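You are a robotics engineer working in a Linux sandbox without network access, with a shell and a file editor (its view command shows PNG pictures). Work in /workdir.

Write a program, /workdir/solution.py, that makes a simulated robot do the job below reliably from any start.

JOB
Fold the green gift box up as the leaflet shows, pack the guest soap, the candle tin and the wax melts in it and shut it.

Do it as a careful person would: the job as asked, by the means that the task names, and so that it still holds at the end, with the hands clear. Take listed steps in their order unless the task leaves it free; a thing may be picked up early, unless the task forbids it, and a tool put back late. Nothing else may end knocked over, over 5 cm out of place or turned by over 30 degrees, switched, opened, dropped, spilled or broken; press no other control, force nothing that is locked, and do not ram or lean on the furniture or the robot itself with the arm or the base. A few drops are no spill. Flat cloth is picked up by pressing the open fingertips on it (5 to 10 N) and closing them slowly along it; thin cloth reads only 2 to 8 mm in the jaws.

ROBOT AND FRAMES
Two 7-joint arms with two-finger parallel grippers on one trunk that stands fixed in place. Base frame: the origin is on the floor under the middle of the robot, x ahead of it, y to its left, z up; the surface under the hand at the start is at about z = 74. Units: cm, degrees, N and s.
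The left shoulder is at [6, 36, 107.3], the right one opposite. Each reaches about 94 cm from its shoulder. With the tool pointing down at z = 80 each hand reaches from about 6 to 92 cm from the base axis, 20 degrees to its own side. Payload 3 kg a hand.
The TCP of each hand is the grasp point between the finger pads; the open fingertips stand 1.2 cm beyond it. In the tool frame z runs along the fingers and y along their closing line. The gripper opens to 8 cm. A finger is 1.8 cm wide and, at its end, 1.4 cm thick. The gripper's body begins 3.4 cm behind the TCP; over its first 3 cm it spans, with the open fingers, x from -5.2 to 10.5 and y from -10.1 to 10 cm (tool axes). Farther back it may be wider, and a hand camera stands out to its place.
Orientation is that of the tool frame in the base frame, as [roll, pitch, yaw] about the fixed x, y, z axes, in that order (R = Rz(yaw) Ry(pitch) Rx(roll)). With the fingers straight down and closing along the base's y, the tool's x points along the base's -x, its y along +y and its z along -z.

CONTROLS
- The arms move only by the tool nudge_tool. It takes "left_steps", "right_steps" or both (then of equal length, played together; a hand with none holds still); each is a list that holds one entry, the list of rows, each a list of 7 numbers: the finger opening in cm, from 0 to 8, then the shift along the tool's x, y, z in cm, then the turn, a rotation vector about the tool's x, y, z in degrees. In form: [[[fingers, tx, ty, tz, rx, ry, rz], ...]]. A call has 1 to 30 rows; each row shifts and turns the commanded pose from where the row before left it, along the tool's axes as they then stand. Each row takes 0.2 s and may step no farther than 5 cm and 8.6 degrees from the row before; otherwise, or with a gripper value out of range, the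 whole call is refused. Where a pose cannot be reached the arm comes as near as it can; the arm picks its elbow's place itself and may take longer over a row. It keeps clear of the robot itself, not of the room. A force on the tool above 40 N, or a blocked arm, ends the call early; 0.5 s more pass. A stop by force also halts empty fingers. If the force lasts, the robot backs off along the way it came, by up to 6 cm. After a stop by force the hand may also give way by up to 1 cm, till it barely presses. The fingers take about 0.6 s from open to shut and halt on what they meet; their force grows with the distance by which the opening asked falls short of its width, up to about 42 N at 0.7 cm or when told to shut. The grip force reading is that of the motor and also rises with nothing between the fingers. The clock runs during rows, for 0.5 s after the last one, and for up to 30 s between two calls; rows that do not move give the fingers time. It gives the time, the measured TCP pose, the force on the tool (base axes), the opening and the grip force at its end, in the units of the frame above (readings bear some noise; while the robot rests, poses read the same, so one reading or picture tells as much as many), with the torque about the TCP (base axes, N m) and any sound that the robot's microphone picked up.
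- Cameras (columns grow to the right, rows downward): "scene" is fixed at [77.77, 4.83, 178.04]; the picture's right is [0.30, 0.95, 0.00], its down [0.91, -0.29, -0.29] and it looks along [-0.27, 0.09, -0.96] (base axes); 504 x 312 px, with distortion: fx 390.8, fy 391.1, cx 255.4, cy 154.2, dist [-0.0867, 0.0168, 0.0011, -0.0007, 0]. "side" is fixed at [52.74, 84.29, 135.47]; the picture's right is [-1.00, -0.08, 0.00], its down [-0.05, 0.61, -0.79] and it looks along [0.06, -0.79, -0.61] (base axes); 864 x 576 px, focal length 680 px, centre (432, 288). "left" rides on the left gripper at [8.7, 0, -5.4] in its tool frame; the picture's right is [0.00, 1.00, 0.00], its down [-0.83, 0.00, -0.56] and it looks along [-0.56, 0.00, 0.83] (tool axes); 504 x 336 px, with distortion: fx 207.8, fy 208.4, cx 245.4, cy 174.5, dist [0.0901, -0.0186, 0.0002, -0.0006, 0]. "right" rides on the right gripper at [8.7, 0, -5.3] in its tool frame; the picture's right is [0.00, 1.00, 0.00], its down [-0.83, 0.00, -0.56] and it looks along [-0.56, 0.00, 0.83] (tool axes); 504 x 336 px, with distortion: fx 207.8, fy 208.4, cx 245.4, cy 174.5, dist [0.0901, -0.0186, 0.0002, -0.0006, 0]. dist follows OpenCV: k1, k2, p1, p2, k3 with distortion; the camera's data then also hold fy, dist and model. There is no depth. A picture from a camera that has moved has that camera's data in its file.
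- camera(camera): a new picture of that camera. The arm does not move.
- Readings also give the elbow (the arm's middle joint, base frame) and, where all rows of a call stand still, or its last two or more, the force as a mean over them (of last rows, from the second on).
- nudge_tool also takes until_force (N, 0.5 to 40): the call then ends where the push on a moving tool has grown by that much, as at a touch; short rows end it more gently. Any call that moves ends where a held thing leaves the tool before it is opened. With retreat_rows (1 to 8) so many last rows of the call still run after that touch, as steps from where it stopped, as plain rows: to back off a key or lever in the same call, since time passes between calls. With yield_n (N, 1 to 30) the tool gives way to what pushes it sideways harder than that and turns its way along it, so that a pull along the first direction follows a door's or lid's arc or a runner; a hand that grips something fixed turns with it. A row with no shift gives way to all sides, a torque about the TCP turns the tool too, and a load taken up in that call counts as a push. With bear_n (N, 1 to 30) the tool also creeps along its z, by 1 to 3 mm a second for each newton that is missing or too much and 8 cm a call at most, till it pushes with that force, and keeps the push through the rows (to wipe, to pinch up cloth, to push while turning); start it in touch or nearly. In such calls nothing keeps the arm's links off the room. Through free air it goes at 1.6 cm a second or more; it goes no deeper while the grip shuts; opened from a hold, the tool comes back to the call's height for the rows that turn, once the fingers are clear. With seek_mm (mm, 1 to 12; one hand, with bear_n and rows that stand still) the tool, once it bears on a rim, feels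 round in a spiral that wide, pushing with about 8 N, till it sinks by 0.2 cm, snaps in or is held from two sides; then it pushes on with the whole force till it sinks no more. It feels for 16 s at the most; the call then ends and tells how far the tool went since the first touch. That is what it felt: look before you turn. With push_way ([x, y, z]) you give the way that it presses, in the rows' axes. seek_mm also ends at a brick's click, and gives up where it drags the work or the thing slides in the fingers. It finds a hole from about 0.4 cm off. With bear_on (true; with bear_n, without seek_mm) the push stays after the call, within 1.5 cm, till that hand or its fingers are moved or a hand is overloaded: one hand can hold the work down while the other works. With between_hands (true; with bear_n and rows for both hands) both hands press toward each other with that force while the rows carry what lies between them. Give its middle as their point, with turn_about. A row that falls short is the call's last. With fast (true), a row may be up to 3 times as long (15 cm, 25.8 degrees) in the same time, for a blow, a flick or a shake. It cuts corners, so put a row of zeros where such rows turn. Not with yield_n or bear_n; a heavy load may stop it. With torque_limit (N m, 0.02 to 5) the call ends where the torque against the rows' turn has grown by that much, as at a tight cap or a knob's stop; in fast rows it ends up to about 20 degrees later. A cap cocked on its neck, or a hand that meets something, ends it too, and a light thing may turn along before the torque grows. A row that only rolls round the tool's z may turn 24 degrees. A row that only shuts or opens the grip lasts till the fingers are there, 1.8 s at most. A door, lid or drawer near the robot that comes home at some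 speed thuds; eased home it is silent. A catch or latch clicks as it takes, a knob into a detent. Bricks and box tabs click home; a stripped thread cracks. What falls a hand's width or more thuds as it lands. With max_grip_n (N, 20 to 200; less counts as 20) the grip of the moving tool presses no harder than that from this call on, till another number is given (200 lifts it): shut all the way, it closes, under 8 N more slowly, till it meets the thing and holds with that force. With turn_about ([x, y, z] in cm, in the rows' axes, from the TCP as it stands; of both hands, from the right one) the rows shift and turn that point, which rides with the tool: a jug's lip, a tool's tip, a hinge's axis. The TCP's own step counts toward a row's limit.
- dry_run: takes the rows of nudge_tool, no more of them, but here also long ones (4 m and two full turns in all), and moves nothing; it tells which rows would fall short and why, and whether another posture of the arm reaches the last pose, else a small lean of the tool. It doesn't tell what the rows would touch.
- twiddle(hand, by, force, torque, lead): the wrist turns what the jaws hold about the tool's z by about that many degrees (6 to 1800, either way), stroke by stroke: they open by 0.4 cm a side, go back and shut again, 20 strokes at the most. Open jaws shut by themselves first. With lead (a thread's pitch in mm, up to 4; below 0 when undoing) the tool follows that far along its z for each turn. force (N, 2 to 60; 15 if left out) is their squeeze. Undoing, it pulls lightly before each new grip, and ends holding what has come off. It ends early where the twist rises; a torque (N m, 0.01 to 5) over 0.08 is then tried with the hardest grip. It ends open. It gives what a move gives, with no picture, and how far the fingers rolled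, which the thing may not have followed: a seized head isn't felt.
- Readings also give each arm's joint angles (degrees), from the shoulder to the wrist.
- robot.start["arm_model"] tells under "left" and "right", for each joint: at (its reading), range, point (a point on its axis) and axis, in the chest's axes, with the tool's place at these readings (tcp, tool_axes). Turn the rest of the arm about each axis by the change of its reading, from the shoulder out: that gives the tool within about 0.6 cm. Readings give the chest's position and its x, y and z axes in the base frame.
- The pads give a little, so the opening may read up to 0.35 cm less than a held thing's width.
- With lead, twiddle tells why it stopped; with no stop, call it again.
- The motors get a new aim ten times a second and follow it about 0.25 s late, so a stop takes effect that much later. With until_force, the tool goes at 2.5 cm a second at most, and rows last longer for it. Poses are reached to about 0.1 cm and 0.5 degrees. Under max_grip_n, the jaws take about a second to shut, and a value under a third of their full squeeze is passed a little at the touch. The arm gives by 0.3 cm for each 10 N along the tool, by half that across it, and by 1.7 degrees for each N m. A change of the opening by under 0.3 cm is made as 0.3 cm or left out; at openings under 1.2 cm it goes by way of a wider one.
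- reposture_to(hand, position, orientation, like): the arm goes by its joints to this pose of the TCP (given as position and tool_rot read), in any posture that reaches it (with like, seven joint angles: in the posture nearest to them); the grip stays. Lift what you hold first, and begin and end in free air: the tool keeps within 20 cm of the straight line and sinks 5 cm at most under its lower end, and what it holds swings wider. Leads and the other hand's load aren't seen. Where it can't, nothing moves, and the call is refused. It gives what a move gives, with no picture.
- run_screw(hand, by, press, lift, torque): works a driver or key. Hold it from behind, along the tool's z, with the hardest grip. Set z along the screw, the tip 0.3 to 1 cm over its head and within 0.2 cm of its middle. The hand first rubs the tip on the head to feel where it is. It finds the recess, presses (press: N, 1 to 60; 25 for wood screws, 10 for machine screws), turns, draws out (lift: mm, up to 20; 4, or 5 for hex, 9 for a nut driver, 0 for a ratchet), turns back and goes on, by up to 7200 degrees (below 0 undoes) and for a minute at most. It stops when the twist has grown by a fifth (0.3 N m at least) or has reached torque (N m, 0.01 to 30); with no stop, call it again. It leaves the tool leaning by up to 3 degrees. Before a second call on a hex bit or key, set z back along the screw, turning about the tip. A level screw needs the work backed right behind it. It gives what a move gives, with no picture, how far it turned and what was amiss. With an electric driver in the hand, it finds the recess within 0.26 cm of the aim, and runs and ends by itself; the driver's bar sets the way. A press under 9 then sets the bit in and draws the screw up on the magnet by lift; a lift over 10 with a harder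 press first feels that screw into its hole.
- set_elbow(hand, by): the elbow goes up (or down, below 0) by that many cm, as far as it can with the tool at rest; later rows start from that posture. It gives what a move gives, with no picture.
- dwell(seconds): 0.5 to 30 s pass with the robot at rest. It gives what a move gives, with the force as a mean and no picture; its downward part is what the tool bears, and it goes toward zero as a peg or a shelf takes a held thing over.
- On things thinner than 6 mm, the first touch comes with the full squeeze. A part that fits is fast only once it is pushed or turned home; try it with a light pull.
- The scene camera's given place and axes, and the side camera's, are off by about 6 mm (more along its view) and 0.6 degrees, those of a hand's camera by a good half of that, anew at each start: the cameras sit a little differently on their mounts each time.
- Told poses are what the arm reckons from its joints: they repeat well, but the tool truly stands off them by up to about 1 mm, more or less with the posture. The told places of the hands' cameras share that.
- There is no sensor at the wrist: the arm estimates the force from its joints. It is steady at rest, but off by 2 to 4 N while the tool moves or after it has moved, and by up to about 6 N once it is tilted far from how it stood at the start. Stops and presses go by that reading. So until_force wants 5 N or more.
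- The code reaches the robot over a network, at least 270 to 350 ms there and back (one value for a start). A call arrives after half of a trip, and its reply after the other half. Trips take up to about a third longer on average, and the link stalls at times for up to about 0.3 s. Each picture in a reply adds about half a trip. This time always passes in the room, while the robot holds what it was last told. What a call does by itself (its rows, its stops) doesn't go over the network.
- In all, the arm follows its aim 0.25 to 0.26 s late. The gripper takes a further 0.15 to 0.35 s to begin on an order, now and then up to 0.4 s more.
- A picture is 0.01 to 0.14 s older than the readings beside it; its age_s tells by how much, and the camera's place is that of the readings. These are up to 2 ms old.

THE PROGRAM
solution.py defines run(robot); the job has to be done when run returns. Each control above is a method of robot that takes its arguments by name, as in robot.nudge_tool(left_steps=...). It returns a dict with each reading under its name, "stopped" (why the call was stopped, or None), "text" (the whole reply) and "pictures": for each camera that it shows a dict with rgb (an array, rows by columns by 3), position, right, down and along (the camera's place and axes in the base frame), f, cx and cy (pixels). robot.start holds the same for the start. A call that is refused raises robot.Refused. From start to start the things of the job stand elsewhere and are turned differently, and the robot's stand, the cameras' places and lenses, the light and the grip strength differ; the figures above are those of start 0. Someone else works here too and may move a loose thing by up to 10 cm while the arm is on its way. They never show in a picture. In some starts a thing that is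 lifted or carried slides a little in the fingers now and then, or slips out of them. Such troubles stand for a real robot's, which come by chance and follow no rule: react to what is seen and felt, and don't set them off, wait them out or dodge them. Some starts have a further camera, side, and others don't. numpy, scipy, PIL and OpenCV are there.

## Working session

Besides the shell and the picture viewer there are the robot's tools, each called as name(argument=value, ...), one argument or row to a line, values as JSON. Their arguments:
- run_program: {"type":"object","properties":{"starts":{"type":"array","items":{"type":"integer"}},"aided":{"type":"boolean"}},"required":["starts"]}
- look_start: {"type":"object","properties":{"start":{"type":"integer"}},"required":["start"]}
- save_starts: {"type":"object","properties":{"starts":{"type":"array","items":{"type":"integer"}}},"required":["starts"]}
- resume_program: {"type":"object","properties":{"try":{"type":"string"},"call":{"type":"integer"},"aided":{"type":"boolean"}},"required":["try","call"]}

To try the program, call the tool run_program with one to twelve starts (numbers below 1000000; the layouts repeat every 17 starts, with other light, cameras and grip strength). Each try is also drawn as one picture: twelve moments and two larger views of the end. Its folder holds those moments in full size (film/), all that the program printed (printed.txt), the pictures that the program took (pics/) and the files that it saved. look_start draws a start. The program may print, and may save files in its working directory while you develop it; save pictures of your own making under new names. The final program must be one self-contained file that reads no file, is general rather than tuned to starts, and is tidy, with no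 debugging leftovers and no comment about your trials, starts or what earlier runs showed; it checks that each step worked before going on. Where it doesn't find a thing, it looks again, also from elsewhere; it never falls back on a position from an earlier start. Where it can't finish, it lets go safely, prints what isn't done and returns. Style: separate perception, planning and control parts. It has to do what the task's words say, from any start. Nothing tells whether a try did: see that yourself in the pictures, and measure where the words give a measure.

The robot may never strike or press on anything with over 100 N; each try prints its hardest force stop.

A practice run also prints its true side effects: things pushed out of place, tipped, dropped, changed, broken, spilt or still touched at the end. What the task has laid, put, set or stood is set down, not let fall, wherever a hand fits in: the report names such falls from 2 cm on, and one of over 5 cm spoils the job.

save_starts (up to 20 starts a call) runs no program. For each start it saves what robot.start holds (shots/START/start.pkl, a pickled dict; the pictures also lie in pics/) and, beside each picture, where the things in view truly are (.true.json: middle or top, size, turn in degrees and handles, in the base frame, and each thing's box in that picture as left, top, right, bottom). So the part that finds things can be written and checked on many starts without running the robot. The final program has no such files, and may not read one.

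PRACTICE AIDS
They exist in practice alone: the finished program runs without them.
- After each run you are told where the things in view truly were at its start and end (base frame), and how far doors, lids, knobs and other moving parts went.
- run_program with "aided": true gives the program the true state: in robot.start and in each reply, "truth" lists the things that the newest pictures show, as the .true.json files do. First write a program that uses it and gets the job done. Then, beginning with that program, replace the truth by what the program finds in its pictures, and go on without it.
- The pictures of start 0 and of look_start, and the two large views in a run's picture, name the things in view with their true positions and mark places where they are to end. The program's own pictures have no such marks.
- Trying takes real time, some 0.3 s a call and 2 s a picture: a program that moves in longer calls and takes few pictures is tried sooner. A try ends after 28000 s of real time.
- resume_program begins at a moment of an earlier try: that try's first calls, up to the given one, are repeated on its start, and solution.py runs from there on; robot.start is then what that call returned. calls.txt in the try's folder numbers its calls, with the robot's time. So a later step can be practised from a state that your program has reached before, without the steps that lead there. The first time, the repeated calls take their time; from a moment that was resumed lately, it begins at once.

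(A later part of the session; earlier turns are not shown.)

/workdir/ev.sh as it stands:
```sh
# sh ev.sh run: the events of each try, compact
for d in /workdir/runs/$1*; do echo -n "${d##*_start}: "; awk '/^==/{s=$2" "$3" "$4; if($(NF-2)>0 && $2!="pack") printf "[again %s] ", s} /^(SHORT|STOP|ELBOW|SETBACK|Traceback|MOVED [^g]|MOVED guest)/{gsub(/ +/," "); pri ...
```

```bash
cd /workdir && sh ev.sh 126; grep -l REFUSED runs/126*/log.txt; cat src/0_head.py src/1_perception.py
```

```text
16: [again bring the blank] [again bring the blank] [again bring the blank] t=1001
300: t=945
301: find the items: STOP stopped in row 4 (right hand): the he #61 | find the items: SETBACK stopped in row 4 (right hand): the #61 | [again find the items] [again bring the blank] t=1068
308: [again bring the blank] t=945
309: t=878
"""Fold the green gift box, pack the soap, the tin and the wax melts in it and shut it.

Lengths are in cm, angles in degrees, forces in N. The box's frame has its origin on the table under
the middle of the floor panel, u across the blank (away from the robot), v toward the lid, z up.
"""
import math
import re
from collections import namedtuple
from contextlib import suppress
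from functools import partial

import cv2
import numpy as np
from scipy import ndimage
from scipy.optimize import least_squares
from scipy.spatial.transform import Rotation

# ---------------------------------------------------------------------------------------------
# Geometry
# ---------------------------------------------------------------------------------------------

U, V, UP = np.eye(3)
DOWN = -UP
HANDS = {'left': 1, 'right': -1}  # the side of the box, along v, on which each hand works
TIP = 1.2                         # fingertips beyond the TCP
HALF_FINGER = 0.9                 # half a finger's width
FINGER = 1.35                     # a fingertip's thickness
OPEN = 8.0
WRIST_RANGE = (-65, 195)          # of the right hand; the left one's is its mirror image
TABLE = 74.0

Pose = namedtuple('Pose', 'p R grip')


def sin(deg):
    return math.sin(math.radians(deg))


def cos(deg):
    return math.cos(math.radians(deg))


def wrapped(angle, period=360):
    return (angle + period / 2) % period - period / 2


def unit(v):
    v = np.asarray(v, float)
    return v / np.linalg.norm(v, axis=-1, keepdims=True)


def turn(axis, deg):
    return cv2.Rodrigues(unit(axis) * math.radians(deg))[0]


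def tool_axes(z, x):
    """Orientation with the fingers along z and the camera toward x."""
    z = unit(z)
    x = unit(np.asarray(x, float) - z * np.dot(x, z))
    return np.stack([x, np.cross(z, x), z], axis=1)


def lengthwise(lean=0.0):
    """Jaws closing along v, camera toward the robot, fingers leaning toward +v."""
    return tool_axes([0, sin(lean), -cos(lean)], -U)


def crosswise(hand, lean=0.0):
    """Jaws closing along u, wrist and camera leaning out to the hand's own side."""
    side = HANDS[hand]
    return tool_axes([0, -side * sin(lean), -cos(lean)], side * V)


def wrist_angle(hand, R):
    """How far the hand is turned about the vertical, within the range of its wrist."""
    middle = -HANDS[hand] * np.mean(WRIST_RANGE)
    return middle + wrapped(math.degrees(math.atan2(-R[1, 0], -R[0, 0])) - middle)


def shifted(pose, by):
    return pose._replace(p=pose.p + by)


class Frame:
    """A level frame on the table."""

    def __init__(self, x, y, yaw):
        self.origin = np.array([x, y, TABLE], float)
        self.yaw = float(yaw)
        self.R = turn(UP, yaw)

    def point(self, local):
        return self.origin + np.asarray(local, float) @ self.R.T

    def way(self, local):
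        return np.asarray(local, float) @ self.R.T

    def local(self, point):
        return (np.asarray(point, float) - self.origin) @ self.R

    def offset(self, u, v, yaw=0.0):
        return Frame(*self.point((u, v, 0))[:2], self.yaw + yaw)

    def distance(self, other):
        return np.linalg.norm(other.origin - self.origin)

    def pose(self, at, axes, grip, tool_point=(0, 0, TIP)):
        """The pose that puts a point of the tool at a point of this frame."""
        R = self.R @ axes
        return Pose(self.point(at) - R @ np.asarray(tool_point, float), R, grip)


# ---------------------------------------------------------------------------------------------
# The things of the job
# ---------------------------------------------------------------------------------------------

CARD = 0.3
SIDE_HINGE, END_HINGE, WALL = 8.15, 8.65, 5.0
EAR_HINGE = 8.33
LID, FLAP = 16.31, 4.14
FLAP_HINGE = END_HINGE + WALL + LID
WING_HINGE, WING, WING_MIDDLE = 7.71, 4.19, 23.3

Panel = namedtuple('Panel', 'parent hinge outward corners')


def blank_panels():
    """The convex panels of the flat blank, parents first, each with the hinge that it turns on."""

    def strip(inner, half_inner, outer, half_outer):
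        return [(-half_inner, inner), (half_inner, inner), (half_outer, outer), (-half_outer, outer)]

    panels = {
        'floor': (None, (0, 0), V, strip(-END_HINGE, SIDE_HINGE, END_HINGE, SIDE_HINGE)),
        'front wall': ('floor', (0, -END_HINGE), -V, strip(-END_HINGE, SIDE_HINGE, -13.65, SIDE_HINGE)),
        'wall top': ('front wall', (0, -13.65), -V, strip(-13.65, 7.85, -14.31, 7.85)),
        'inner wall': ('wall top', (0, -14.31), -V, strip(-14.31, 7.85, -19.25, 7.6)),
        'back wall': ('floor', (0, END_HINGE), V, strip(END_HINGE, SIDE_HINGE, 13.65, SIDE_HINGE)),
        'lid': ('back wall', (0, 13.65), V, strip(13.65, WING_HINGE, FLAP_HINGE, WING_HINGE)),
        'flap': ('lid', (0, FLAP_HINGE), V, strip(FLAP_HINGE, 7.15, FLAP_HINGE + FLAP, 6.0))}
    for name, side in SIDES.items():
        def mirrored(*corners):
            return [(side * u, v) for u, v in corners]
        panels[name + ' side'] = ('floor', (side * SIDE_HINGE, 0), side * U, mirrored(
            (SIDE_HINGE, -EAR_HINGE), (13.15, -EAR_HINGE), (13.15, EAR_HINGE), (SIDE_HINGE, EAR_HINGE)))
        for ear, tip in ((' front ear', -14.25), (' back ear', 14.0)):
            end = np.sign(tip)
            panels[name + ear] = (name + ' side', (0, end * EAR_HINGE), end * V, mirrored(
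                (8.45, end * EAR_HINGE), (13.0, end * EAR_HINGE), (13.0, tip - 2 * end), (12.0, tip), (8.45, tip)))
        panels[name + ' wing'] = ('lid', (side * WING_HINGE, 0), side * U, mirrored(
            (WING_HINGE, 14.3), (9.3, 14.9), (10.8, 16.5), (11.9, 19.0), (11.9, 27.7), (WING_HINGE, 29.3)))
    return {name: Panel(parent, np.r_[hinge, 0.0], outward, np.c_[corners, np.zeros(len(corners))])
            for name, (parent, hinge, outward, corners) in panels.items()}


SIDES = {'far': 1, 'near': -1}
PANELS = blank_panels()


def both(panel):
    return [side + ' ' + panel for side in SIDES]


TABS = 2
LOCKED_BY_TABS = ['front wall', 'inner wall', *both('side'), *both('front ear')]


class Box(Frame):
    """Where the box lies, and the angle of each hinge that has been creased (0 flat, 90 square)."""

    def __init__(self, x, y, yaw, angles=(), locked=False):
        super().__init__(x, y, yaw)
        self.angles, self.locked = dict(angles), locked

    def __getitem__(self, hinge):
        hinge = 'inner wall' if hinge == 'wall top' else hinge  # the two creases of the roll-over move alike
        return 89.5 if self.locked and hinge in LOCKED_BY_TABS else self.angles.get(hinge, 0.0)

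    def folded(self, angles):
        return Box(*self.origin[:2], self.yaw, {**self.angles, **angles}, self.locked)

    def at(self, x, y, yaw):
        return Box(x, y, yaw, self.angles, self.locked)

    def with_tabs_in(self):
        free = {hinge: angle for hinge, angle in self.angles.items() if hinge not in LOCKED_BY_TABS}
        return Box(*self.origin[:2], self.yaw, free, True)

    def surrounds(self, frame):
        return self.locked and abs(self.local(frame.origin)).max() < SIDE_HINGE

    def floor_under(self, frame):
        return CARD * self.surrounds(frame)

    def placements(self):
        """For each panel, the turn and the shift from the flat blank into the base frame."""
        placed = {None: (self.R, self.origin + CARD / 2 * UP)}
        for name, panel in PANELS.items():
            R, t = placed[panel.parent]
            fold = turn(np.cross(panel.outward, UP), self[name])
            placed[name] = (R @ fold, t + R @ (panel.hinge - fold @ panel.hinge))
        return [placed[name] for name in PANELS]


GOAL = 6.8  # half the square within the box that the wings and the flap leave free

Kind = namedtuple('Kind', 'length width height round red contrast')  # contrast: of its rim, in warmth
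ITEMS = {'guest soap': Kind(7.0, 4.6, 2.2, False, False, 0.05),
         'candle tin': Kind(5.2, 5.2, 2.2, True, False, 0.12),
         'wax melts': Kind(5.6, 3.8, 2.0, False, True, 0.3)}

LEAFLET_WIDTH, LEAFLET_DEPTH, LEAFLET_HEIGHT, LEAFLET_LEAN = 42.0, 19.3, 26.5, 27.0

RING = np.array([(cos(angle), sin(angle), 0) for angle in np.arange(5.625, 360, 11.25)])


def rim_of(kind, margin=0.0):
    """Points round an item's foot, in its own frame."""
    ring = RING if kind.round else RING / abs(RING).max(axis=1, keepdims=True)
    return ring * [kind.length / 2 + margin, kind.width / 2 + margin, 0]


def rim_normals(kind):
    return RING if kind.round else np.sign(RING) * (abs(RING) == abs(RING).max(axis=1, keepdims=True))


# ---------------------------------------------------------------------------------------------
# Perception: pictures
# ---------------------------------------------------------------------------------------------

class Picture:
    """A camera's picture, balanced so that the table is grey, with the camera's geometry."""

    def __init__(self, camera, data, mount=np.zeros(6)):
        self.camera, self.data = camera, data
        self.remount(mount)
        rgb = cv2.GaussianBlur(np.asarray(data['rgb'], np.float32), (0, 0), 0.8)
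        if camera in HANDS:
            rgb = rgb[:int(0.72 * len(rgb))]  # the fingers fill the rest
        light = rgb.sum(axis=2)
        rgb *= 180 / np.median(rgb[light >= np.percentile(light, 70)], axis=0)
        r, g, b = cv2.split(np.log(rgb + 8))
        self.red, self.yellow = r - g, g - b
        self.warmth = np.maximum(r - b, -0.04)
        self.green = np.clip((g - r - 0.05) / 0.12, 0, 1)
        self.contrast = rgb[..., 1] - 1.3 * rgb[..., 0]

    def remount(self, mount):
        """Correct the camera's given place by a shift and a turn, both in its own axes."""
        axes = np.array([self.data['right'], self.data['down'], self.data['along']], float)
        self.position = np.array(self.data['position']) + mount[:3] @ axes
        self.axes = cv2.Rodrigues(np.radians(mount[3:]))[0] @ axes

    def project(self, points):
        data = self.data
        x, y, z = np.moveaxis((points - self.position) @ self.axes.T, -1, 0)
        z = np.maximum(z, np.hypot(x, y) / 2 + 1e-6)
        x, y = x / z, y / z
        k1, k2, p1, p2, k3 = data.get('dist', np.zeros(5))
        r2 = x * x + y * y
        gain = 1 + r2 * (k1 + r2 * (k2 + r2 * k3))
        x, y = x * gain + 2 * p1 * x * y + p2 * (r2 + 2 * x * x), y * gain + p1 * (r2 + 2 * y * y) + 2 * p2 * x * y
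        return np.stack([data['cx'] + data['f'] * x, data['cy'] + data.get('fy', data['f']) * y], axis=-1) - 0.5

    def read(self, layer, points):
        """A layer's values at a table of points; nan where they are out of view."""
        pixels = self.project(points).astype(np.float32)
        return cv2.remap(layer, pixels, None, cv2.INTER_LINEAR, borderValue=math.nan)


def level_grid(xs, ys, z):
    return np.stack(np.broadcast_arrays(xs[:, None], ys[None, :], z), axis=-1)


def search(template, pictures, around, span, turns, step):
    """The frame near another at which a template of green and plain points fits the pictures best."""
    shifts = level_grid(*[np.arange(-span, span + step / 2, step)] * 2, 0.0).reshape(-1, 1, 3)
    best = (-math.inf, around)
    for by in turns:
        frame, score = Frame(*around.origin[:2], around.yaw + by), 0
        for picture in pictures:
            green, plain = template(frame, picture)
            score += (np.nansum(picture.read(picture.green, green + shifts), axis=1)
                      - np.nansum(picture.read(picture.green, plain + shifts), axis=1))
        top = np.argmax(score)
        if score[top] > best[0]:
            best = (score[top], Frame(*(frame.origin + shifts[top, 0])[:2], frame.yaw))
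    return best


# ---------------------------------------------------------------------------------------------
# Perception: the box
# ---------------------------------------------------------------------------------------------

class Outline:
    """Points along the rims of the box's panels, and which of them a camera sees as green edges."""

    def __init__(self, spacing):
        self.bounds, rims = [], []
        for index, panel in enumerate(PANELS.values()):
            sides = np.roll(panel.corners, -1, axis=0) - panel.corners
            normals = unit(np.cross(sides, UP))
            normals *= np.sign(normals[0] @ (panel.corners[0] - panel.corners.mean(axis=0)))
            self.bounds.append((normals, np.sum(normals * panel.corners, axis=1)))
            for corner, side, normal in zip(panel.corners, sides, normals):
                count = round(np.linalg.norm(side) / spacing)
                rims += [(index, corner + side * (k + 0.5) / count, normal) for k in range(count)]
        self.panel, self.point, self.normal = map(np.array, zip(*rims))
        beyond = self.point + 0.1 * self.normal
        self.cut = ~np.any([np.all(beyond @ normals.T < limits, axis=1) for normals, limits in self.bounds], axis=0)

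    def depth(self, placements, eye, points):
        """How far before each point the line of sight meets the box; -inf where it misses."""
        nearest = np.full(len(points), -np.inf)
        for (R, t), (normals, limits) in zip(placements, self.bounds):
            start, sight = (eye - t) @ R, (points - eye) @ R
            part = (math.copysign(CARD / 2, start[2]) - start[2]) / (sight[:, 2] + 1e-9)
            hit = (part > 0) & np.all((start + part[:, None] * sight) @ normals.T < limits + 0.05, axis=1)
            nearest[hit] = np.maximum(nearest, (1 - part) * np.linalg.norm(sight, axis=1))[hit]
        return nearest

    @staticmethod
    def placed(placements, panel, points):
        R, t = map(np.array, zip(*placements))
        return np.einsum('nij,nj->ni', R[panel], points) + t[panel]

    def edges(self, box, picture):
        """Edges in sight: their panels, places on the blank, places in the room and ways out."""
        placements, eye = box.placements(), picture.position
        R = np.array([R for R, _ in placements])[self.panel]
        face, normal = R[:, :, 2], np.einsum('nij,nj->ni', R, self.normal)
        sight = unit(self.placed(placements, self.panel, self.point) - eye)
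        facing = -np.sum(face * sight, axis=1)
        flat = self.point + np.outer(np.sign(facing), CARD / 2 * UP)
        points = self.placed(placements, self.panel, flat)
        out = unit(np.cross(np.cross(face, normal), sight))
        out *= np.sign(np.sum(out * normal, axis=1))[:, None]
        inside, outside = np.split(self.depth(placements, eye, np.r_[points - 0.2 * out, points + 0.5 * out]), 2)
        bare = self.cut & (np.sum(normal * sight, axis=1) < -0.5) & (outside < 0)
        seen = (inside > -np.inf) & (inside < 1) & (abs(facing) > 0.1) & (bare | (outside == -np.inf))
        return self.panel[seen], flat[seen], points[seen], out[seen]


FINE, COARSE = Outline(0.7), Outline(2.0)


def shows(hinge, angle):
    """Whether the cameras can judge a hinge. From above a low panel looks flat, unless it carries the long lid,
    and the flap hides against the lid."""
    return angle >= {'back wall': 8, 'flap': math.inf}.get(hinge, 25)


def edge_offsets(picture, points, out, reach):
    """How far from each point the green ends: nan out of view, inf where it doesn't within reach."""
    step = 0.08
    along = step * np.arange(-round(reach / step) - 3, round(reach / step) + 4)
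    line = points[:, None] + along[:, None] * out[:, None]
    contrast, green = picture.read(picture.contrast, line), picture.read(picture.green, line)
    drop = (contrast[:, :-2] - contrast[:, 2:])[:, 2:-2] * (green[:, :-6] > 0.5)
    drop *= 1 - 0.4 * (along[3:-3] / reach) ** 2
    peak = np.argmax(np.nan_to_num(drop), axis=1)
    near = abs(np.arange(drop.shape[1]) - peak[:, None]) <= 2
    weights = near * np.maximum(drop - 0.5 * drop.max(axis=1, keepdims=True), 1e-6)
    offsets = weights @ along[3:-3] / weights.sum(axis=1)
    found = (drop.max(axis=1) > 7) & (peak > 0) & (peak < drop.shape[1] - 1)
    return np.where(np.isnan(contrast).any(axis=1), np.nan, np.where(found, offsets, np.inf))


def agreement(box, pictures, reach=0.4):
    """For each edge point in view, from 1 where the picture bears it out to 0 where it doesn't."""
    offsets = np.concatenate([edge_offsets(p, *FINE.edges(box, p)[2:], reach) for p in pictures])
    return 1 / (1 + (offsets[~np.isnan(offsets)] / reach) ** 2)


def support(box, pictures):
    return np.sum(agreement(box, pictures) - 0.35)


def find_box(box, pictures, span, turns, step):
    """The box, folded as it is, wherever it best fits the pictures."""

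    def template(frame, picture):
        _, _, points, out = COARSE.edges(box.at(*frame.origin[:2], frame.yaw), picture)
        return points - step * out, points + step * out

    _, frame = search(template, pictures, box, span, turns, step)
    return box.at(*frame.origin[:2], frame.yaw)


def scan_hinge(box, pictures, hinge, likely):
    """The box with one hinge at the angle that the pictures bear out best; in doubt, near a likely one."""
    return max((box.folded({hinge: angle}) for angle in range(0, 105, 4)),
               key=lambda option: support(option, pictures) - 0.1 * abs(option[hinge] - likely))


def fit_box(box, pictures, reaches, mounts=None):
    """Fit the box's place and hinges to the green edges; given mounts, fit the cameras' too."""
    hinges, cameras = [hinge for hinge, angle in box.angles.items() if shows(hinge, angle)], list(mounts or ())
    guess = np.concatenate([box.origin[:2], [box.yaw], [box[hinge] for hinge in hinges], *(mounts[c] for c in cameras)])
    doubt = np.concatenate([[9, 9, 30], np.full(len(hinges), 4), np.full(6 * len(cameras), 0.15)])

    def unpack(values):
        for camera, mount in zip(cameras, values[3 + len(hinges):].reshape(-1, 6)):
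            mounts[camera] = mount
            for picture in pictures:
                if picture.camera == camera:
                    picture.remount(mount)
        return box.at(*values[:3]).folded(dict(zip(hinges, values[3:])))

    def misses(values):
        placements = unpack(values).placements()
        return np.concatenate([(values - guess) / doubt] + [
            np.sum((picture.project(FINE.placed(placements, panel, flat)) - target) * across, axis=1)
            for picture, panel, flat, target, across in matches])

    values = guess
    for reach in reaches:
        box, matches = unpack(values), []
        for picture in pictures:
            panel, flat, points, out = FINE.edges(box, picture)
            offsets = edge_offsets(picture, points, out, reach)
            found = np.isfinite(offsets)
            panel, flat, points, out = panel[found], flat[found], points[found], out[found]
            target = picture.project(points + offsets[found, None] * out)
            across = unit(picture.project(points + 0.1 * out) - picture.project(points))
            matches.append((picture, panel, flat, target, across))
        values = least_squares(misses, values, loss='soft_l1', f_scale=2 * reach, x_scale=doubt, max_nfev=6).x
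    return unpack(values)


def follow_box(guesses, pictures, hinges):
    """The box that the pictures show, given guesses at it and the hinges that may have moved."""

    def starts():
        for guess in guesses:
            yield guess
            yield find_box(guess, pictures, 12, range(-20, 21, 5), 1.5)

    def fits():
        for start in starts():
            box = fit_box(start, pictures, (1.5, 0.8))
            for hinge in hinges:
                box = scan_hinge(box, pictures, hinge, start[hinge])
            for reaches in ((0.6, 0.3), (1.0, 0.6, 0.3)):
                box = fit_box(box, pictures, reaches)
                yield box

    options = []
    for option in fits():
        options.append(option)
        if np.mean(agreement(option, pictures)) > 0.88:
            break
    return max(options, key=lambda option: support(option, pictures))


# ---------------------------------------------------------------------------------------------
# Perception: the table, the leaflet and the items
# ---------------------------------------------------------------------------------------------

def find_table_edge(pictures, box):
    """The x of the table's near edge, where the yellower floor begins; None if it doesn't show."""
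    xs = np.arange(box.origin[0] - 40, box.origin[0], 0.5)
    grid, steps = level_grid(xs, np.arange(-40.0, 50), TABLE), 0
    for picture in pictures:
        yellow = np.where(picture.read(picture.green, grid) > 0, np.nan, picture.read(picture.yellow, grid))
        steps += np.nansum(np.clip(yellow[:-3] - yellow[3:] - 0.02, 0, 0.06) * (yellow[3:] < 0.06), axis=1)
    return xs[np.argmax(steps)] + 0.75 if steps.max() > 0.8 else None


def find_leaflet(pictures, box):
    """The middle of the leaflet's lower edge, u pointing behind it; None if it doesn't show."""
    drawings = [(v, up, 1.3) for v in (-15, -5, 5, 15) for up in (14.3, 23)] + [(v, 5, 2.4) for v in (-10, 10)]
    patch = [(across, up) for across in (-1, 0, 1) for up in (-1, 0, 1)]
    green = [(v + a * size, up + b * size) for v, up, size in drawings for a, b in patch]
    plain = [(v + 5 * a, up + 4.4 * b) for v, up, _ in drawings for a, b in patch if a or b]
    sheet = np.array([V, U * sin(LEAFLET_LEAN) + UP * cos(LEAFLET_LEAN)])

    def template(frame, _):
        return frame.point(green @ sheet), frame.point(plain @ sheet)

    _, frame = search(template, pictures, Frame(box.origin[0] + 30, box.origin[1] + 10, 0), 27, range(-40, 41, 5), 1.5)
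    score, frame = search(template, pictures, frame, 2, range(-5, 6), 0.5)
    return frame if score > 25 else None


Sighting = namedtuple('Sighting', 'score name frame')


def warm_spots(picture, table_edge):
    """The places on the table that are warmer in colour than the ground round them."""
    grid = level_grid(*(middle + np.arange(-45, 45, 0.5) for middle in picture.position[:2]), TABLE + 1.5)
    warmth = picture.read(picture.warmth, grid)
    usable = ~np.isnan(warmth) & (grid[..., 0] > table_edge + 1)
    warmth = np.where(usable, np.minimum(warmth, 0.3), 0)
    near, round_about = (cv2.GaussianBlur(warmth, (0, 0), blur) / (cv2.GaussianBlur(usable * 1.0, (0, 0), blur) + 1e-6)
                         for blur in (3.5, 8))
    rise = (near - round_about) * ndimage.binary_erosion(usable, iterations=2)
    peaks = (rise == ndimage.maximum_filter(rise, 9)) & (rise > 0.015)
    return [Frame(x, y, 0) for x, y, _ in grid[peaks][np.argsort(-rise[peaks])[:10]]]


def find_items(picture, table_edge, box, known):
    """Where a hand's picture shows each item; it takes less to confirm a known place than to find a new one."""
    spots = warm_spots(picture, table_edge) + list(known.values())
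    if box.locked:
        spots += [box.offset(u, v) for u in (-4, 0, 4) for v in (-4, 0, 4)]

    def sighting(name, spot):
        score, frame = fit_item(picture, name, spot, box.floor_under(spot))
        away = frame.distance(known[name]) if name in known else 5
        if away < 1.5:
            return Sighting(score + 0.2, name, frame if score > 0.66 else known[name])
        return Sighting(score - 0.15 * (away > 13), name, frame)

    sightings = [max((sighting(name, spot) for name in ITEMS), key=lambda s: s.score) for spot in spots]
    return {name: frame for score, name, frame in sorted(sightings, key=lambda s: s.score) if score > 0.66}


def fit_item(picture, name, frame, floor):
    """How well, and where near a frame, an item's outline follows a step from its warm colour to the ground's."""
    kind = ITEMS[name]
    for span, step, turns in ((2.4, 0.4, range(0, 180, 10)), (0.4, 0.1, range(-6, 7, 2))):
        shifts = level_grid(*[np.arange(-span, span + step / 2, step)] * 2, floor).reshape(-1, 1, 3)
        options = []
        for by in [0] if kind.round else turns:
            turned = frame.offset(0, 0, by)
            rim, out = turned.point(rim_of(kind)), turned.way(rim_normals(kind))
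            rim[:, 2] += kind.height * (np.sum((picture.position - rim) * out, axis=1) < 0)
            across = (0.15 + step / 2) * out
            inside, outside = (picture.read(picture.warmth, rim + way * across + shifts) for way in (-1, 1))
            clear = ~(outside > 0.45)  # of the other items
            steps = np.nan_to_num(inside - outside) * clear
            scores = np.tanh(steps / kind.contrast).sum(axis=1) / np.maximum(clear.sum(axis=1), 0.75 * len(rim))
            merits = scores + np.minimum(steps, 0.3).mean(axis=1)
            best = np.argmax(merits)
            options.append((merits[best], scores[best], by, shifts[best, 0]))
        _, score, by, shift = max(options, key=lambda option: option[0])
        frame = Frame(*(frame.origin + shift)[:2], frame.yaw + by)
    top = frame.point([part * rim_of(kind) + (floor + kind.height) * UP for part in (0.3, 0.5, 0.7)])
    red = np.mean(np.nan_to_num(picture.read(picture.red, top)))
    return score * ((red > 0.25) == kind.red), frame


def in_view(picture, name, frame):
    return not np.isnan(picture.read(picture.red, frame.point([rim_of(ITEMS[name], 1.5) + UP]))).any()
```

```bash
cd /workdir && cat src/3_planning.py src/4_arms.py
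```

```text
# ---------------------------------------------------------------------------------------------
# Planning
# ---------------------------------------------------------------------------------------------

Block = namedtuple('Block', 'frame half_u half_v height')

# Heights of the fingertips above the table.
GRASP_HEIGHT, OVER_ITEMS, OVER_WALLS, OVER_ALL = 0.9, 4.2, 7.6, 29.0

DRIFT = (1.2, 0, 6)  # the shift and turn that squeezing two staggered pairs of panels gives the blank

# Each item's u, v and turn in the box, which is filled from the back.
PACKING = {'guest soap': (2.3, 3.2, 90), 'candle tin': (-3.7, 2.5, 0), 'wax melts': (0, -3.8, 90)}


class Scene:
    """What is known of the table and the things on it."""

    def __init__(self):
        self.table_edge = self.leaflet = self.box = None
        self.items = {}

    def inside(self, name):
        return name in self.items and self.box.surrounds(self.items[name])

    def packed(self, name):
        """Whether an item lies in the box and clear of where the wings and the flap will go."""
        return self.inside(name) and abs(self.box.local(self.items[name].point(rim_of(ITEMS[name])))).max() < GOAL + 0.7

    def move_box(self, box):
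        for name in filter(self.inside, ITEMS):
            u, v, _ = self.box.local(self.items[name].origin)
            self.items[name] = box.offset(u, v, self.items[name].yaw - self.box.yaw)
        self.box = box

    def leaflet_stand(self):
        return Block(self.leaflet.offset(LEAFLET_DEPTH / 2, 0), LEAFLET_DEPTH / 2, LEAFLET_WIDTH / 2, LEAFLET_HEIGHT)

    def obstacles(self, but):
        """Everything that the right hand must miss when it handles an item."""
        box, wall, blocks = self.box, WALL + CARD, [self.leaflet_stand()]
        for name, frame in self.items.items():
            if name != but:
                kind = ITEMS[name]
                turns, half = ((0, 30, 60), 0.4) if kind.round else ((0,), 0.5)
                blocks += [Block(frame.offset(0, 0, by), half * kind.length, half * kind.width, kind.height + CARD)
                           for by in turns]
        if box.angles:
            blocks += [Block(box.offset(side * SIDE_HINGE, 0), CARD / 2, END_HINGE, wall) for side in (-1, 1)]
            blocks += [Block(box.offset(0, side * EAR_HINGE), SIDE_HINGE, 0.45, wall) for side in (-1, 1)]
            blocks.append(Block(box.offset(0, 22), SIDE_HINGE, 7, 16))
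            if not box.locked:
                blocks.append(Block(box.offset(0, -12), SIDE_HINGE, 4, 8))
        return blocks


def gap(points, blocks):
    """How near the points, taken along their last axis but one, come to any of the blocks."""
    gaps = []
    for frame, half_u, half_v, height in blocks:
        beyond = abs(frame.local(points)) - [half_u, half_v, height]
        gaps.append(np.linalg.norm(np.maximum(beyond, 0), axis=-1) + np.minimum(beyond.max(axis=-1), 0))
    return np.min(gaps, axis=(0, -1))


class Grasp(namedtuple('Grasp', 'name spot axes opening')):
    """A hold on an item from above: the jaws close across the spot's u."""

    def at(self, point, yaw=None):
        return self._replace(spot=Frame(*point[:2], self.spot.yaw if yaw is None else yaw))

    def pose(self, z, grip=0.0):
        return self.spot.pose((0, 0, z), self.axes, grip)

    def item_points(self, z=GRASP_HEIGHT):
        return self.spot.point(rim_of(ITEMS[self.name]) + (z - GRASP_HEIGHT) * UP)

    def finger_points(self, z=GRASP_HEIGHT):
        pad = self.opening / 2
        return self._placed([(x, side * y, TIP) for side in (-1, 1) for x in (-HALF_FINGER, 0, HALF_FINGER)
                             for y in (pad, pad + FINGER + 0.1)], z)

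    def body_points(self, z=GRASP_HEIGHT):
        """Points a little outside the gripper's body and its camera."""
        body = [(x, y, -5) for x in (-4, 4) for y in (-11.5, -6, 6, 11.5)]
        return self._placed(body + [(12, 0, -6), (-6.5, 0, -6)], z)

    def hand_points(self, z=GRASP_HEIGHT):
        return np.r_[self.finger_points(z), self.body_points(z)]

    def _placed(self, points, z):
        pose = self.pose(z)
        return pose.p + np.array(points) @ pose.R.T


def elbow_room(scene, frame):
    """How far the hands keep from the leaflet while they fold a blank that lies at a frame."""
    hands = [(np.interp(v, [20, 26], [20.5, 18]), v, 0) for v in range(-20, 35, 2)]
    return gap(frame.point(hands), [scene.leaflet_stand()])


def work_place(scene):
    """Where the blank lies well on the table and leaves the hands room, also once folding has turned it.
    With its front folded up, it can lie further to the right, so that the right hand reaches the lid."""
    ys = (2.5, 6, 6, 1 if scene.box.locked else 6)
    for x in np.arange(max(scene.table_edge + 16, 49), scene.table_edge + 11, -0.5):
        place = Frame(x, np.interp(x, (44, 51, 55, 63), ys), -4)
        if min(elbow_room(scene, place), elbow_room(scene, place.offset(*DRIFT))) > 2:
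            break
    return place


def lies_at(box, place, shift=2.0, twist=3.5):
    return place.distance(box) < shift and abs(wrapped(box.yaw - place.yaw)) < twist


def workable(scene, leeway):
    """Whether the hands can go on folding the blank where it lies."""
    box, place = scene.box, work_place(scene)
    return lies_at(box, place, leeway, 14) and elbow_room(scene, box) > min(0, elbow_room(scene, place) - 1.5)


def lane(box, place):
    """The ground that the blank sweeps on its way to the work place, and the fingers there."""
    middle, half = (12.6, 21.6) if box.locked else (7.4, 26.8)
    blocks = [Block(place.offset(0, middle - 0.4), 16, half + 3.2, 9)]
    for part in np.linspace(0, 1, 8):
        x, y, _ = box.origin + part * (place.origin - box.origin)
        passing = Frame(x, y, box.yaw + part * wrapped(place.yaw - box.yaw))
        blocks.append(Block(passing.offset(0, middle), 13.2, half, 9))
    return blocks


def in_the_way(scene, blocks):
    return [name for name, frame in scene.items.items() if gap(frame.point(rim_of(ITEMS[name])), blocks) < 1.5]


def lean_to_reach(frame, shoulder):
    """How far the fingers have to point outward to reach a place."""
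    return np.interp(np.linalg.norm((frame.origin - shoulder)[:2]), [76, 82, 86, 90], [0, 14, 25, 38])


def plan_grasp(scene, name, shoulder, like=90):
    """The grasp with most room round the hand, near a wrist angle, and the room that it has."""
    kind, frame, blocks = ITEMS[name], scene.items[name], scene.obstacles(name)
    lean, outward = lean_to_reach(frame, shoulder), unit((frame.origin - shoulder) * [1, 1, 0])
    options = []
    for yaw in np.arange(-180, 360, 15) if kind.round else frame.yaw + np.arange(-360, 361, 180):
        spot = Frame(*frame.origin[:2], yaw)
        way = outward @ spot.R
        for spare in (1.4, 0.9, 0.5) if WRIST_RANGE[0] <= yaw <= WRIST_RANGE[1] else ():
            grasp = Grasp(name, spot, turn(np.cross(way, UP), lean) @ lengthwise(), kind.width + 2 * spare)
            room, body = min(gap(grasp.hand_points(), blocks), spare), grasp.body_points()
            low = max(0, TABLE + 4 - body[:, 2].min()) + 4 * abs(way[1]) * sin(lean)
            wide = max(0, abs(body[:, 1]).max() - abs(shoulder[1]) - 12)
            options.append((room - 0.3 * low - 0.1 * wide - 0.002 * abs(yaw - like), room, grasp))
    _, room, grasp = max(options, key=lambda option: option[0])
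    return grasp, room


def free_ground(scene, step):
    return level_grid(np.arange(scene.table_edge + 7, 73, step), np.arange(-38, -19, step), TABLE).reshape(-1, 1, 3)


def plan_parking(scene, grasp, keep_clear):
    """The same grasp over the nearest free spot on the right hand's side of the table."""
    spots, blocks = free_ground(scene, 1.0), scene.obstacles(grasp.name)
    shifts = spots - grasp.spot.origin
    item = grasp.item_points() + shifts
    room = np.minimum(gap(item, blocks) - 2, gap(grasp.hand_points() + shifts, blocks))
    passing = np.min([gap(item - part * shifts, blocks) for part in np.arange(0.1, 1, 0.1)], axis=0)
    merit = (8 * np.minimum(room, 2.5) + 30 * np.minimum(gap(item, keep_clear), 3.5) + 6 * np.minimum(passing, 0.5)
             - np.linalg.norm(shifts[:, 0], axis=1))
    return grasp.at(spots[np.argmax(merit), 0])


def plan_packing(scene, grasp):
    """The grasp over the item's place in the box, or over the nearest with room; None without any."""
    box, blocks, (u, v, square) = scene.box, scene.obstacles(grasp.name), PACKING[grasp.name]
    spots = np.array([u, v, 0]) + level_grid(*[np.arange(-10, 10.1, 0.4)] * 2, CARD).reshape(-1, 1, 3)
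    options = []
    for by in (0, 90):
        yaws = box.yaw + square + by + np.arange(-360, 361, 180)
        yaw = min(yaws[(yaws >= WRIST_RANGE[0]) & (yaws <= WRIST_RANGE[1])], key=lambda yaw: abs(yaw - grasp.spot.yaw))
        centred = grasp.at(box.origin, yaw)._replace(opening=ITEMS[grasp.name].width + 0.9)
        item = centred.item_points() + box.way(spots)
        room = np.min([gap(item, blocks), gap(centred.hand_points() + box.way(spots), blocks),
                       GOAL + 0.3 - abs(box.local(item)).max(axis=(1, 2))], axis=0)
        merit = np.minimum(room, 0.3) - 0.01 * np.linalg.norm(spots[:, 0, :2] - [u, v], axis=1) - by / 3000
        best = np.argmax(merit)
        options.append((merit[best], room[best], centred.at(box.point(spots[best, 0]))))
    _, room, target = max(options, key=lambda option: option[0])
    return target if room > 0.1 else None


def plan_route(scene, grasp, target):
    """Poses that carry an item low, round the others, from one grasp to another and turn it where there is room."""
    box, blocks = scene.box, scene.obstacles(grasp.name)
    if box.surrounds(grasp.spot):
        return [grasp.pose(OVER_WALLS), target.pose(OVER_WALLS)]
    if box.surrounds(target.spot):
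        entry = target.at(box.point((box.local(target.spot.origin)[0], -15, 0)))
        return plan_route(scene, grasp, entry) + [entry.pose(OVER_WALLS), target.pose(OVER_WALLS)]

    spots = np.r_[free_ground(scene, 3.0), [[grasp.spot.origin], [target.spot.origin]]]
    turning = [grasp.at(grasp.spot.origin, yaw) for yaw in np.linspace(grasp.spot.yaw, target.spot.yaw, 8)]
    stages = [(hold, 1) for hold in turning] + [(end, k / 12) for end in (grasp, target) for k in range(1, 12)]

    def room(points):
        return np.min([gap(points(hold) + part * (spots - hold.spot.origin), blocks) for hold, part in stages], axis=0)

    beside, below = room(lambda hold: hold.hand_points(OVER_ITEMS)), room(Grasp.item_points)
    length = sum(np.linalg.norm(spots[:, 0] - end.spot.origin, axis=1) for end in (grasp, target))
    via = spots[np.argmax(80 * np.minimum(beside, 0.75) + 25 * np.minimum(below, 1) - length), 0]
    return [hold.pose(OVER_ITEMS) for hold in (grasp, grasp.at(via), target.at(via), target)]


# ---------------------------------------------------------------------------------------------
# Control: the arms
# ---------------------------------------------------------------------------------------------

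class Setback(Exception):
    """A step did not go as planned; the job looks again and repeats it."""


class OutOfReach(Setback):
    """An arm cannot follow its way in the posture that it has."""


class Unfinished(Exception):
    """The job cannot go on."""


class Linkage:
    """One arm's joints: which posture suits a pose, and how far the arm gives under a load."""

    STIFFNESS = np.array([1550, 1550, 1550, 1550, 500, 300, 50.0])  # N m / rad

    def __init__(self, start, hand):
        model = start['arm_model'][hand]
        chest, axes = np.array(start['chest position']), np.array(start['chest axes'])
        self.hand, self.side = hand, HANDS[hand]
        self.zero, self.range = np.array(model['at']), np.array(model['range'])
        self.points = np.array(model['point']) @ axes + chest
        self.axes = np.array([unit(a) for a in np.array(model['axis']) @ axes])
        self.tcp = np.array(model['tcp']) @ axes + chest
        self.tool = (np.array(model['tool_axes']) @ axes).T

    def chain(self, joints):
        """The TCP, the tool's axes, and a point and the axis of each joint."""
        R, t, points, axes = np.eye(3), np.zeros(3), [], []
        for point, axis, angle in zip(self.points, self.axes, np.array(joints) - self.zero):
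            points.append(R @ point + t)
            axes.append(R @ axis)
            joint = turn(axis, angle)
            t = t + R @ (point - joint @ point)
            R = R @ joint
        return R @ self.tcp + t, R @ self.tool, np.array(points), np.array(axes)

    def posture(self, pose, twist=None):
        """Joint angles for a pose with the elbow up, where it is clear of the room. Unless the upper arm's twist
        is given, the elbow goes a little inward as the arm reaches down, and keeps off the wall on the right."""

        def miss(joints):
            tcp, tool, points, _ = self.chain(joints)
            wanted = np.interp(joints[1], [0, 25], [0, -28]) if twist is None else twist
            stray = max(0, -points[3, 1] - abs(points[0, 1]) - 2) if twist is None else 0
            return np.r_[tcp - pose.p, 20 * (tool - pose.R).ravel(), 0.1 * (joints[2] - wanted), 2 * stray]

        x, y, _ = pose.p - self.points[0]
        heading = math.degrees(math.atan2(-self.side * y, x))
        seed = [heading, 15, 0, 125, 20, 45, heading + self.side * wrist_angle(self.hand, pose.R)]
        return least_squares(miss, np.clip(seed, *(self.range + [1, -1]).T), bounds=self.range.T, max_nfev=25).x

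    def give(self, joints, wrench):
        """Shift (cm) and turn (rad) of the TCP under a force and a torque (N m)."""
        tcp, _, points, axes = self.chain(joints)
        jacobian = np.vstack([np.cross(axes, tcp - points).T / 100, axes.T])
        motion = jacobian @ (jacobian.T @ wrench / self.STIFFNESS)
        return 100 * motion[:3], motion[3:]


class Arms:
    """Moves both hands through poses of the base frame and keeps their latest readings."""

    MAX_ROWS = 30

    def __init__(self, robot):
        self.robot = robot
        self.readings = robot.start
        self.linkage = {hand: Linkage(robot.start, hand) for hand in HANDS}
        self.aim = {hand: self.pose(hand) for hand in HANDS}
        self.clicks = 0

    def pose(self, hand):
        R = Rotation.from_euler('xyz', self.readings[hand + '_tool_rot'], degrees=True).as_matrix()
        return Pose(np.array(self.readings[hand + '_position']), R, min(OPEN, max(0.0, self.width(hand))))

    def where(self, hand, tool_point=(0, 0, TIP)):
        pose = self.pose(hand)
        return pose.p + pose.R @ np.asarray(tool_point, float)

    def force(self, hand):
        return np.array(self.readings[hand + '_contact_force'])

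    def width(self, hand):
        return self.readings[hand + '_grip_width']

    def laden(self):
        """Whether the right hand has shut on something thicker than card."""
        return self.aim['right'].grip == 0 and self.width('right') > 1.8

    def joints(self, hand):
        return self.readings[hand + '_joint angles']

    def loaded(self, hand, pose, loads):
        """The aim that brings the tool to a pose while it bears the loads, as (tool point, force)."""
        wrench = sum(np.r_[force, np.cross(pose.R @ np.asarray(point) / 100, force)] for point, force in loads)
        shift, twist = self.linkage[hand].give(self.joints(hand), wrench)
        return Pose(pose.p - shift, Rotation.from_rotvec(-twist).as_matrix() @ pose.R, pose.grip)

    def move(self, ways, step=4.0, swing=7.5, **options):
        """Take each hand through its poses, at most step cm and swing degrees a row; tells whether it
        stopped at a touch."""
        paths = {hand: self._path(hand, way, step, swing) for hand, way in ways.items()}
        rows, laden = max(len(path) for path in paths.values()), self.laden()
        paths = {hand: path + path[-1:] * (rows - len(path)) for hand, path in paths.items()}
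        for first in range(0, rows, self.MAX_ROWS):
            stop = self._nudge({hand: path[first:first + self.MAX_ROWS] for hand, path in paths.items()}, options)
            if not stop:
                continue
            if 'until_force' in options and 'as was asked' in stop:
                return True
            if laden or 'left the tool' not in stop:
                raise (OutOfReach if 'out of reach' in stop else Setback)(stop)
            row = min(first + int(re.search(r'row (\d+)', stop).group(1)), rows) - 1
            return self.move({hand: path[row:] for hand, path in paths.items()}, step, swing, **options)
        return False

    def roam(self, ways, **options):
        """Go through free air; an arm that runs out of reach well above the box stays where it got to."""
        try:
            self.move(ways, **options)
        except OutOfReach:
            for hand, way in ways.items():
                with suppress(OutOfReach):
                    self.move({hand: way[-1:]}, **options)
                if self.where(hand)[2] < TABLE + 9:
                    raise

    def settle(self, *free):
        """Bring hands that stand off their aim onto it, unless they press on something; the force that is read
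        at a hand known to be free may be well off."""
        ways = {}
        for hand, aim in self.aim.items():
            pose = self.pose(hand)
            off = Rotation.from_matrix(pose.R @ aim.R.T).magnitude()
            astray = np.linalg.norm(pose.p - aim.p) > 0.15 or off > 0.012
            if astray and np.linalg.norm(self.force(hand)) < (12 if hand in free else 5):
                ways[hand] = [aim]
                self._adopt(hand)
        if ways:
            self.move(ways)

    def reach(self, ways, **options):
        self.move(ways, **options)
        self.settle(*ways)

    def swing(self, hand, pose, twist=None):
        """Go by the joints, through free air, into the usual posture for a pose."""
        try:
            self.readings = self.robot.reposture_to(
                hand=hand, position=pose.p.tolist(), like=self.linkage[hand].posture(pose, twist).tolist(),
                orientation=Rotation.from_matrix(pose.R).as_euler('xyz', degrees=True).tolist())
        except self.robot.Refused as why:
            log('REFUSED %s %s' % (hand, why))  #D
            self.move({hand: [pose]})
        self._adopt(hand)
        if self.readings['stopped']:
            raise Setback(self.readings['stopped'])

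    def stand(self, ways, twists=None):
        """Go through free air, and take up each arm's usual posture at the end of its way."""
        self.roam(ways)
        for hand, way in ways.items():
            self.keep_posture(hand, way[-1], (twists or {}).get(hand))

    def keep_posture(self, hand, pose, twist=None, within=15):
        if abs(self.linkage[hand].posture(pose, twist) - self.joints(hand)).max() > within:
            self.swing(hand, pose, twist)

    def lift(self, by, *hands):
        self.move({hand: [shifted(self.aim[hand], by * UP)] for hand in hands})

    def grip(self, hand, opening, **options):
        self.move({hand: [self.aim[hand]._replace(grip=opening)] * 4}, **options)

    def bear(self, hand, force, grip=None, keep=False):
        """Press straight down with a force; with keep, go on pressing while the other hand works."""
        aim = self.aim[hand] if grip is None else self.aim[hand]._replace(grip=grip)
        options = {'bear_on': True} if keep else {}
        self.move({hand: [aim] * 6}, bear_n=force, push_way=(aim.R.T @ DOWN).tolist(), **options)

    def touch(self, hand, depth=2.5):
        """Go down until the fingers meet something; tells whether they did."""
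        return self.move({hand: [shifted(self.aim[hand], depth * DOWN)]}, step=0.25, until_force=5)

    def picture(self, camera):
        return self.robot.camera(camera=camera)['pictures'][camera]

    def _adopt(self, hand):
        self.aim[hand] = self.pose(hand)._replace(grip=self.aim[hand].grip)

    def _path(self, hand, way, step, swing):
        path, start = [], self.aim[hand]
        for goal in way:
            yaw = wrist_angle(hand, goal.R) - wrist_angle(hand, start.R)
            tilt = Rotation.from_matrix(start.R.T @ turn(UP, -yaw) @ goal.R).as_rotvec()
            rows = max(1, math.ceil(np.linalg.norm(goal.p - start.p) / step),
                       math.ceil(np.linalg.norm(np.degrees(start.R @ tilt) + yaw * UP) / swing))
            for part in np.arange(1, rows + 1) / rows:
                R = turn(UP, yaw * part) @ start.R @ Rotation.from_rotvec(tilt * part).as_matrix()
                path.append(Pose(start.p + (goal.p - start.p) * part, R, goal.grip))
            start = goal
        return path

    def _nudge(self, paths, options):
        steps = {}
        for hand, path in paths.items():
            rows = []
            for pose in path:
                last = self.aim[hand]
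                twist = Rotation.from_matrix(last.R.T @ pose.R).as_rotvec(degrees=True)
                rows.append([float(pose.grip), *(last.R.T @ (pose.p - last.p)).tolist(), *twist.tolist()])
                self.aim[hand] = pose
            steps[hand + '_steps'] = [rows]
        self.readings = self.robot.nudge_tool(**steps, **options)
        self.clicks += str(self.readings.get('heard', '')).count('click')
        short = [f'{key}: {why}' for key, why in self.readings.items() if 'out of reach' in key]
        stop = self.readings['stopped'] or ', '.join(short)
        if stop or 'bear_n' in options:
            for hand in paths:
                self._adopt(hand)
        return stop
```

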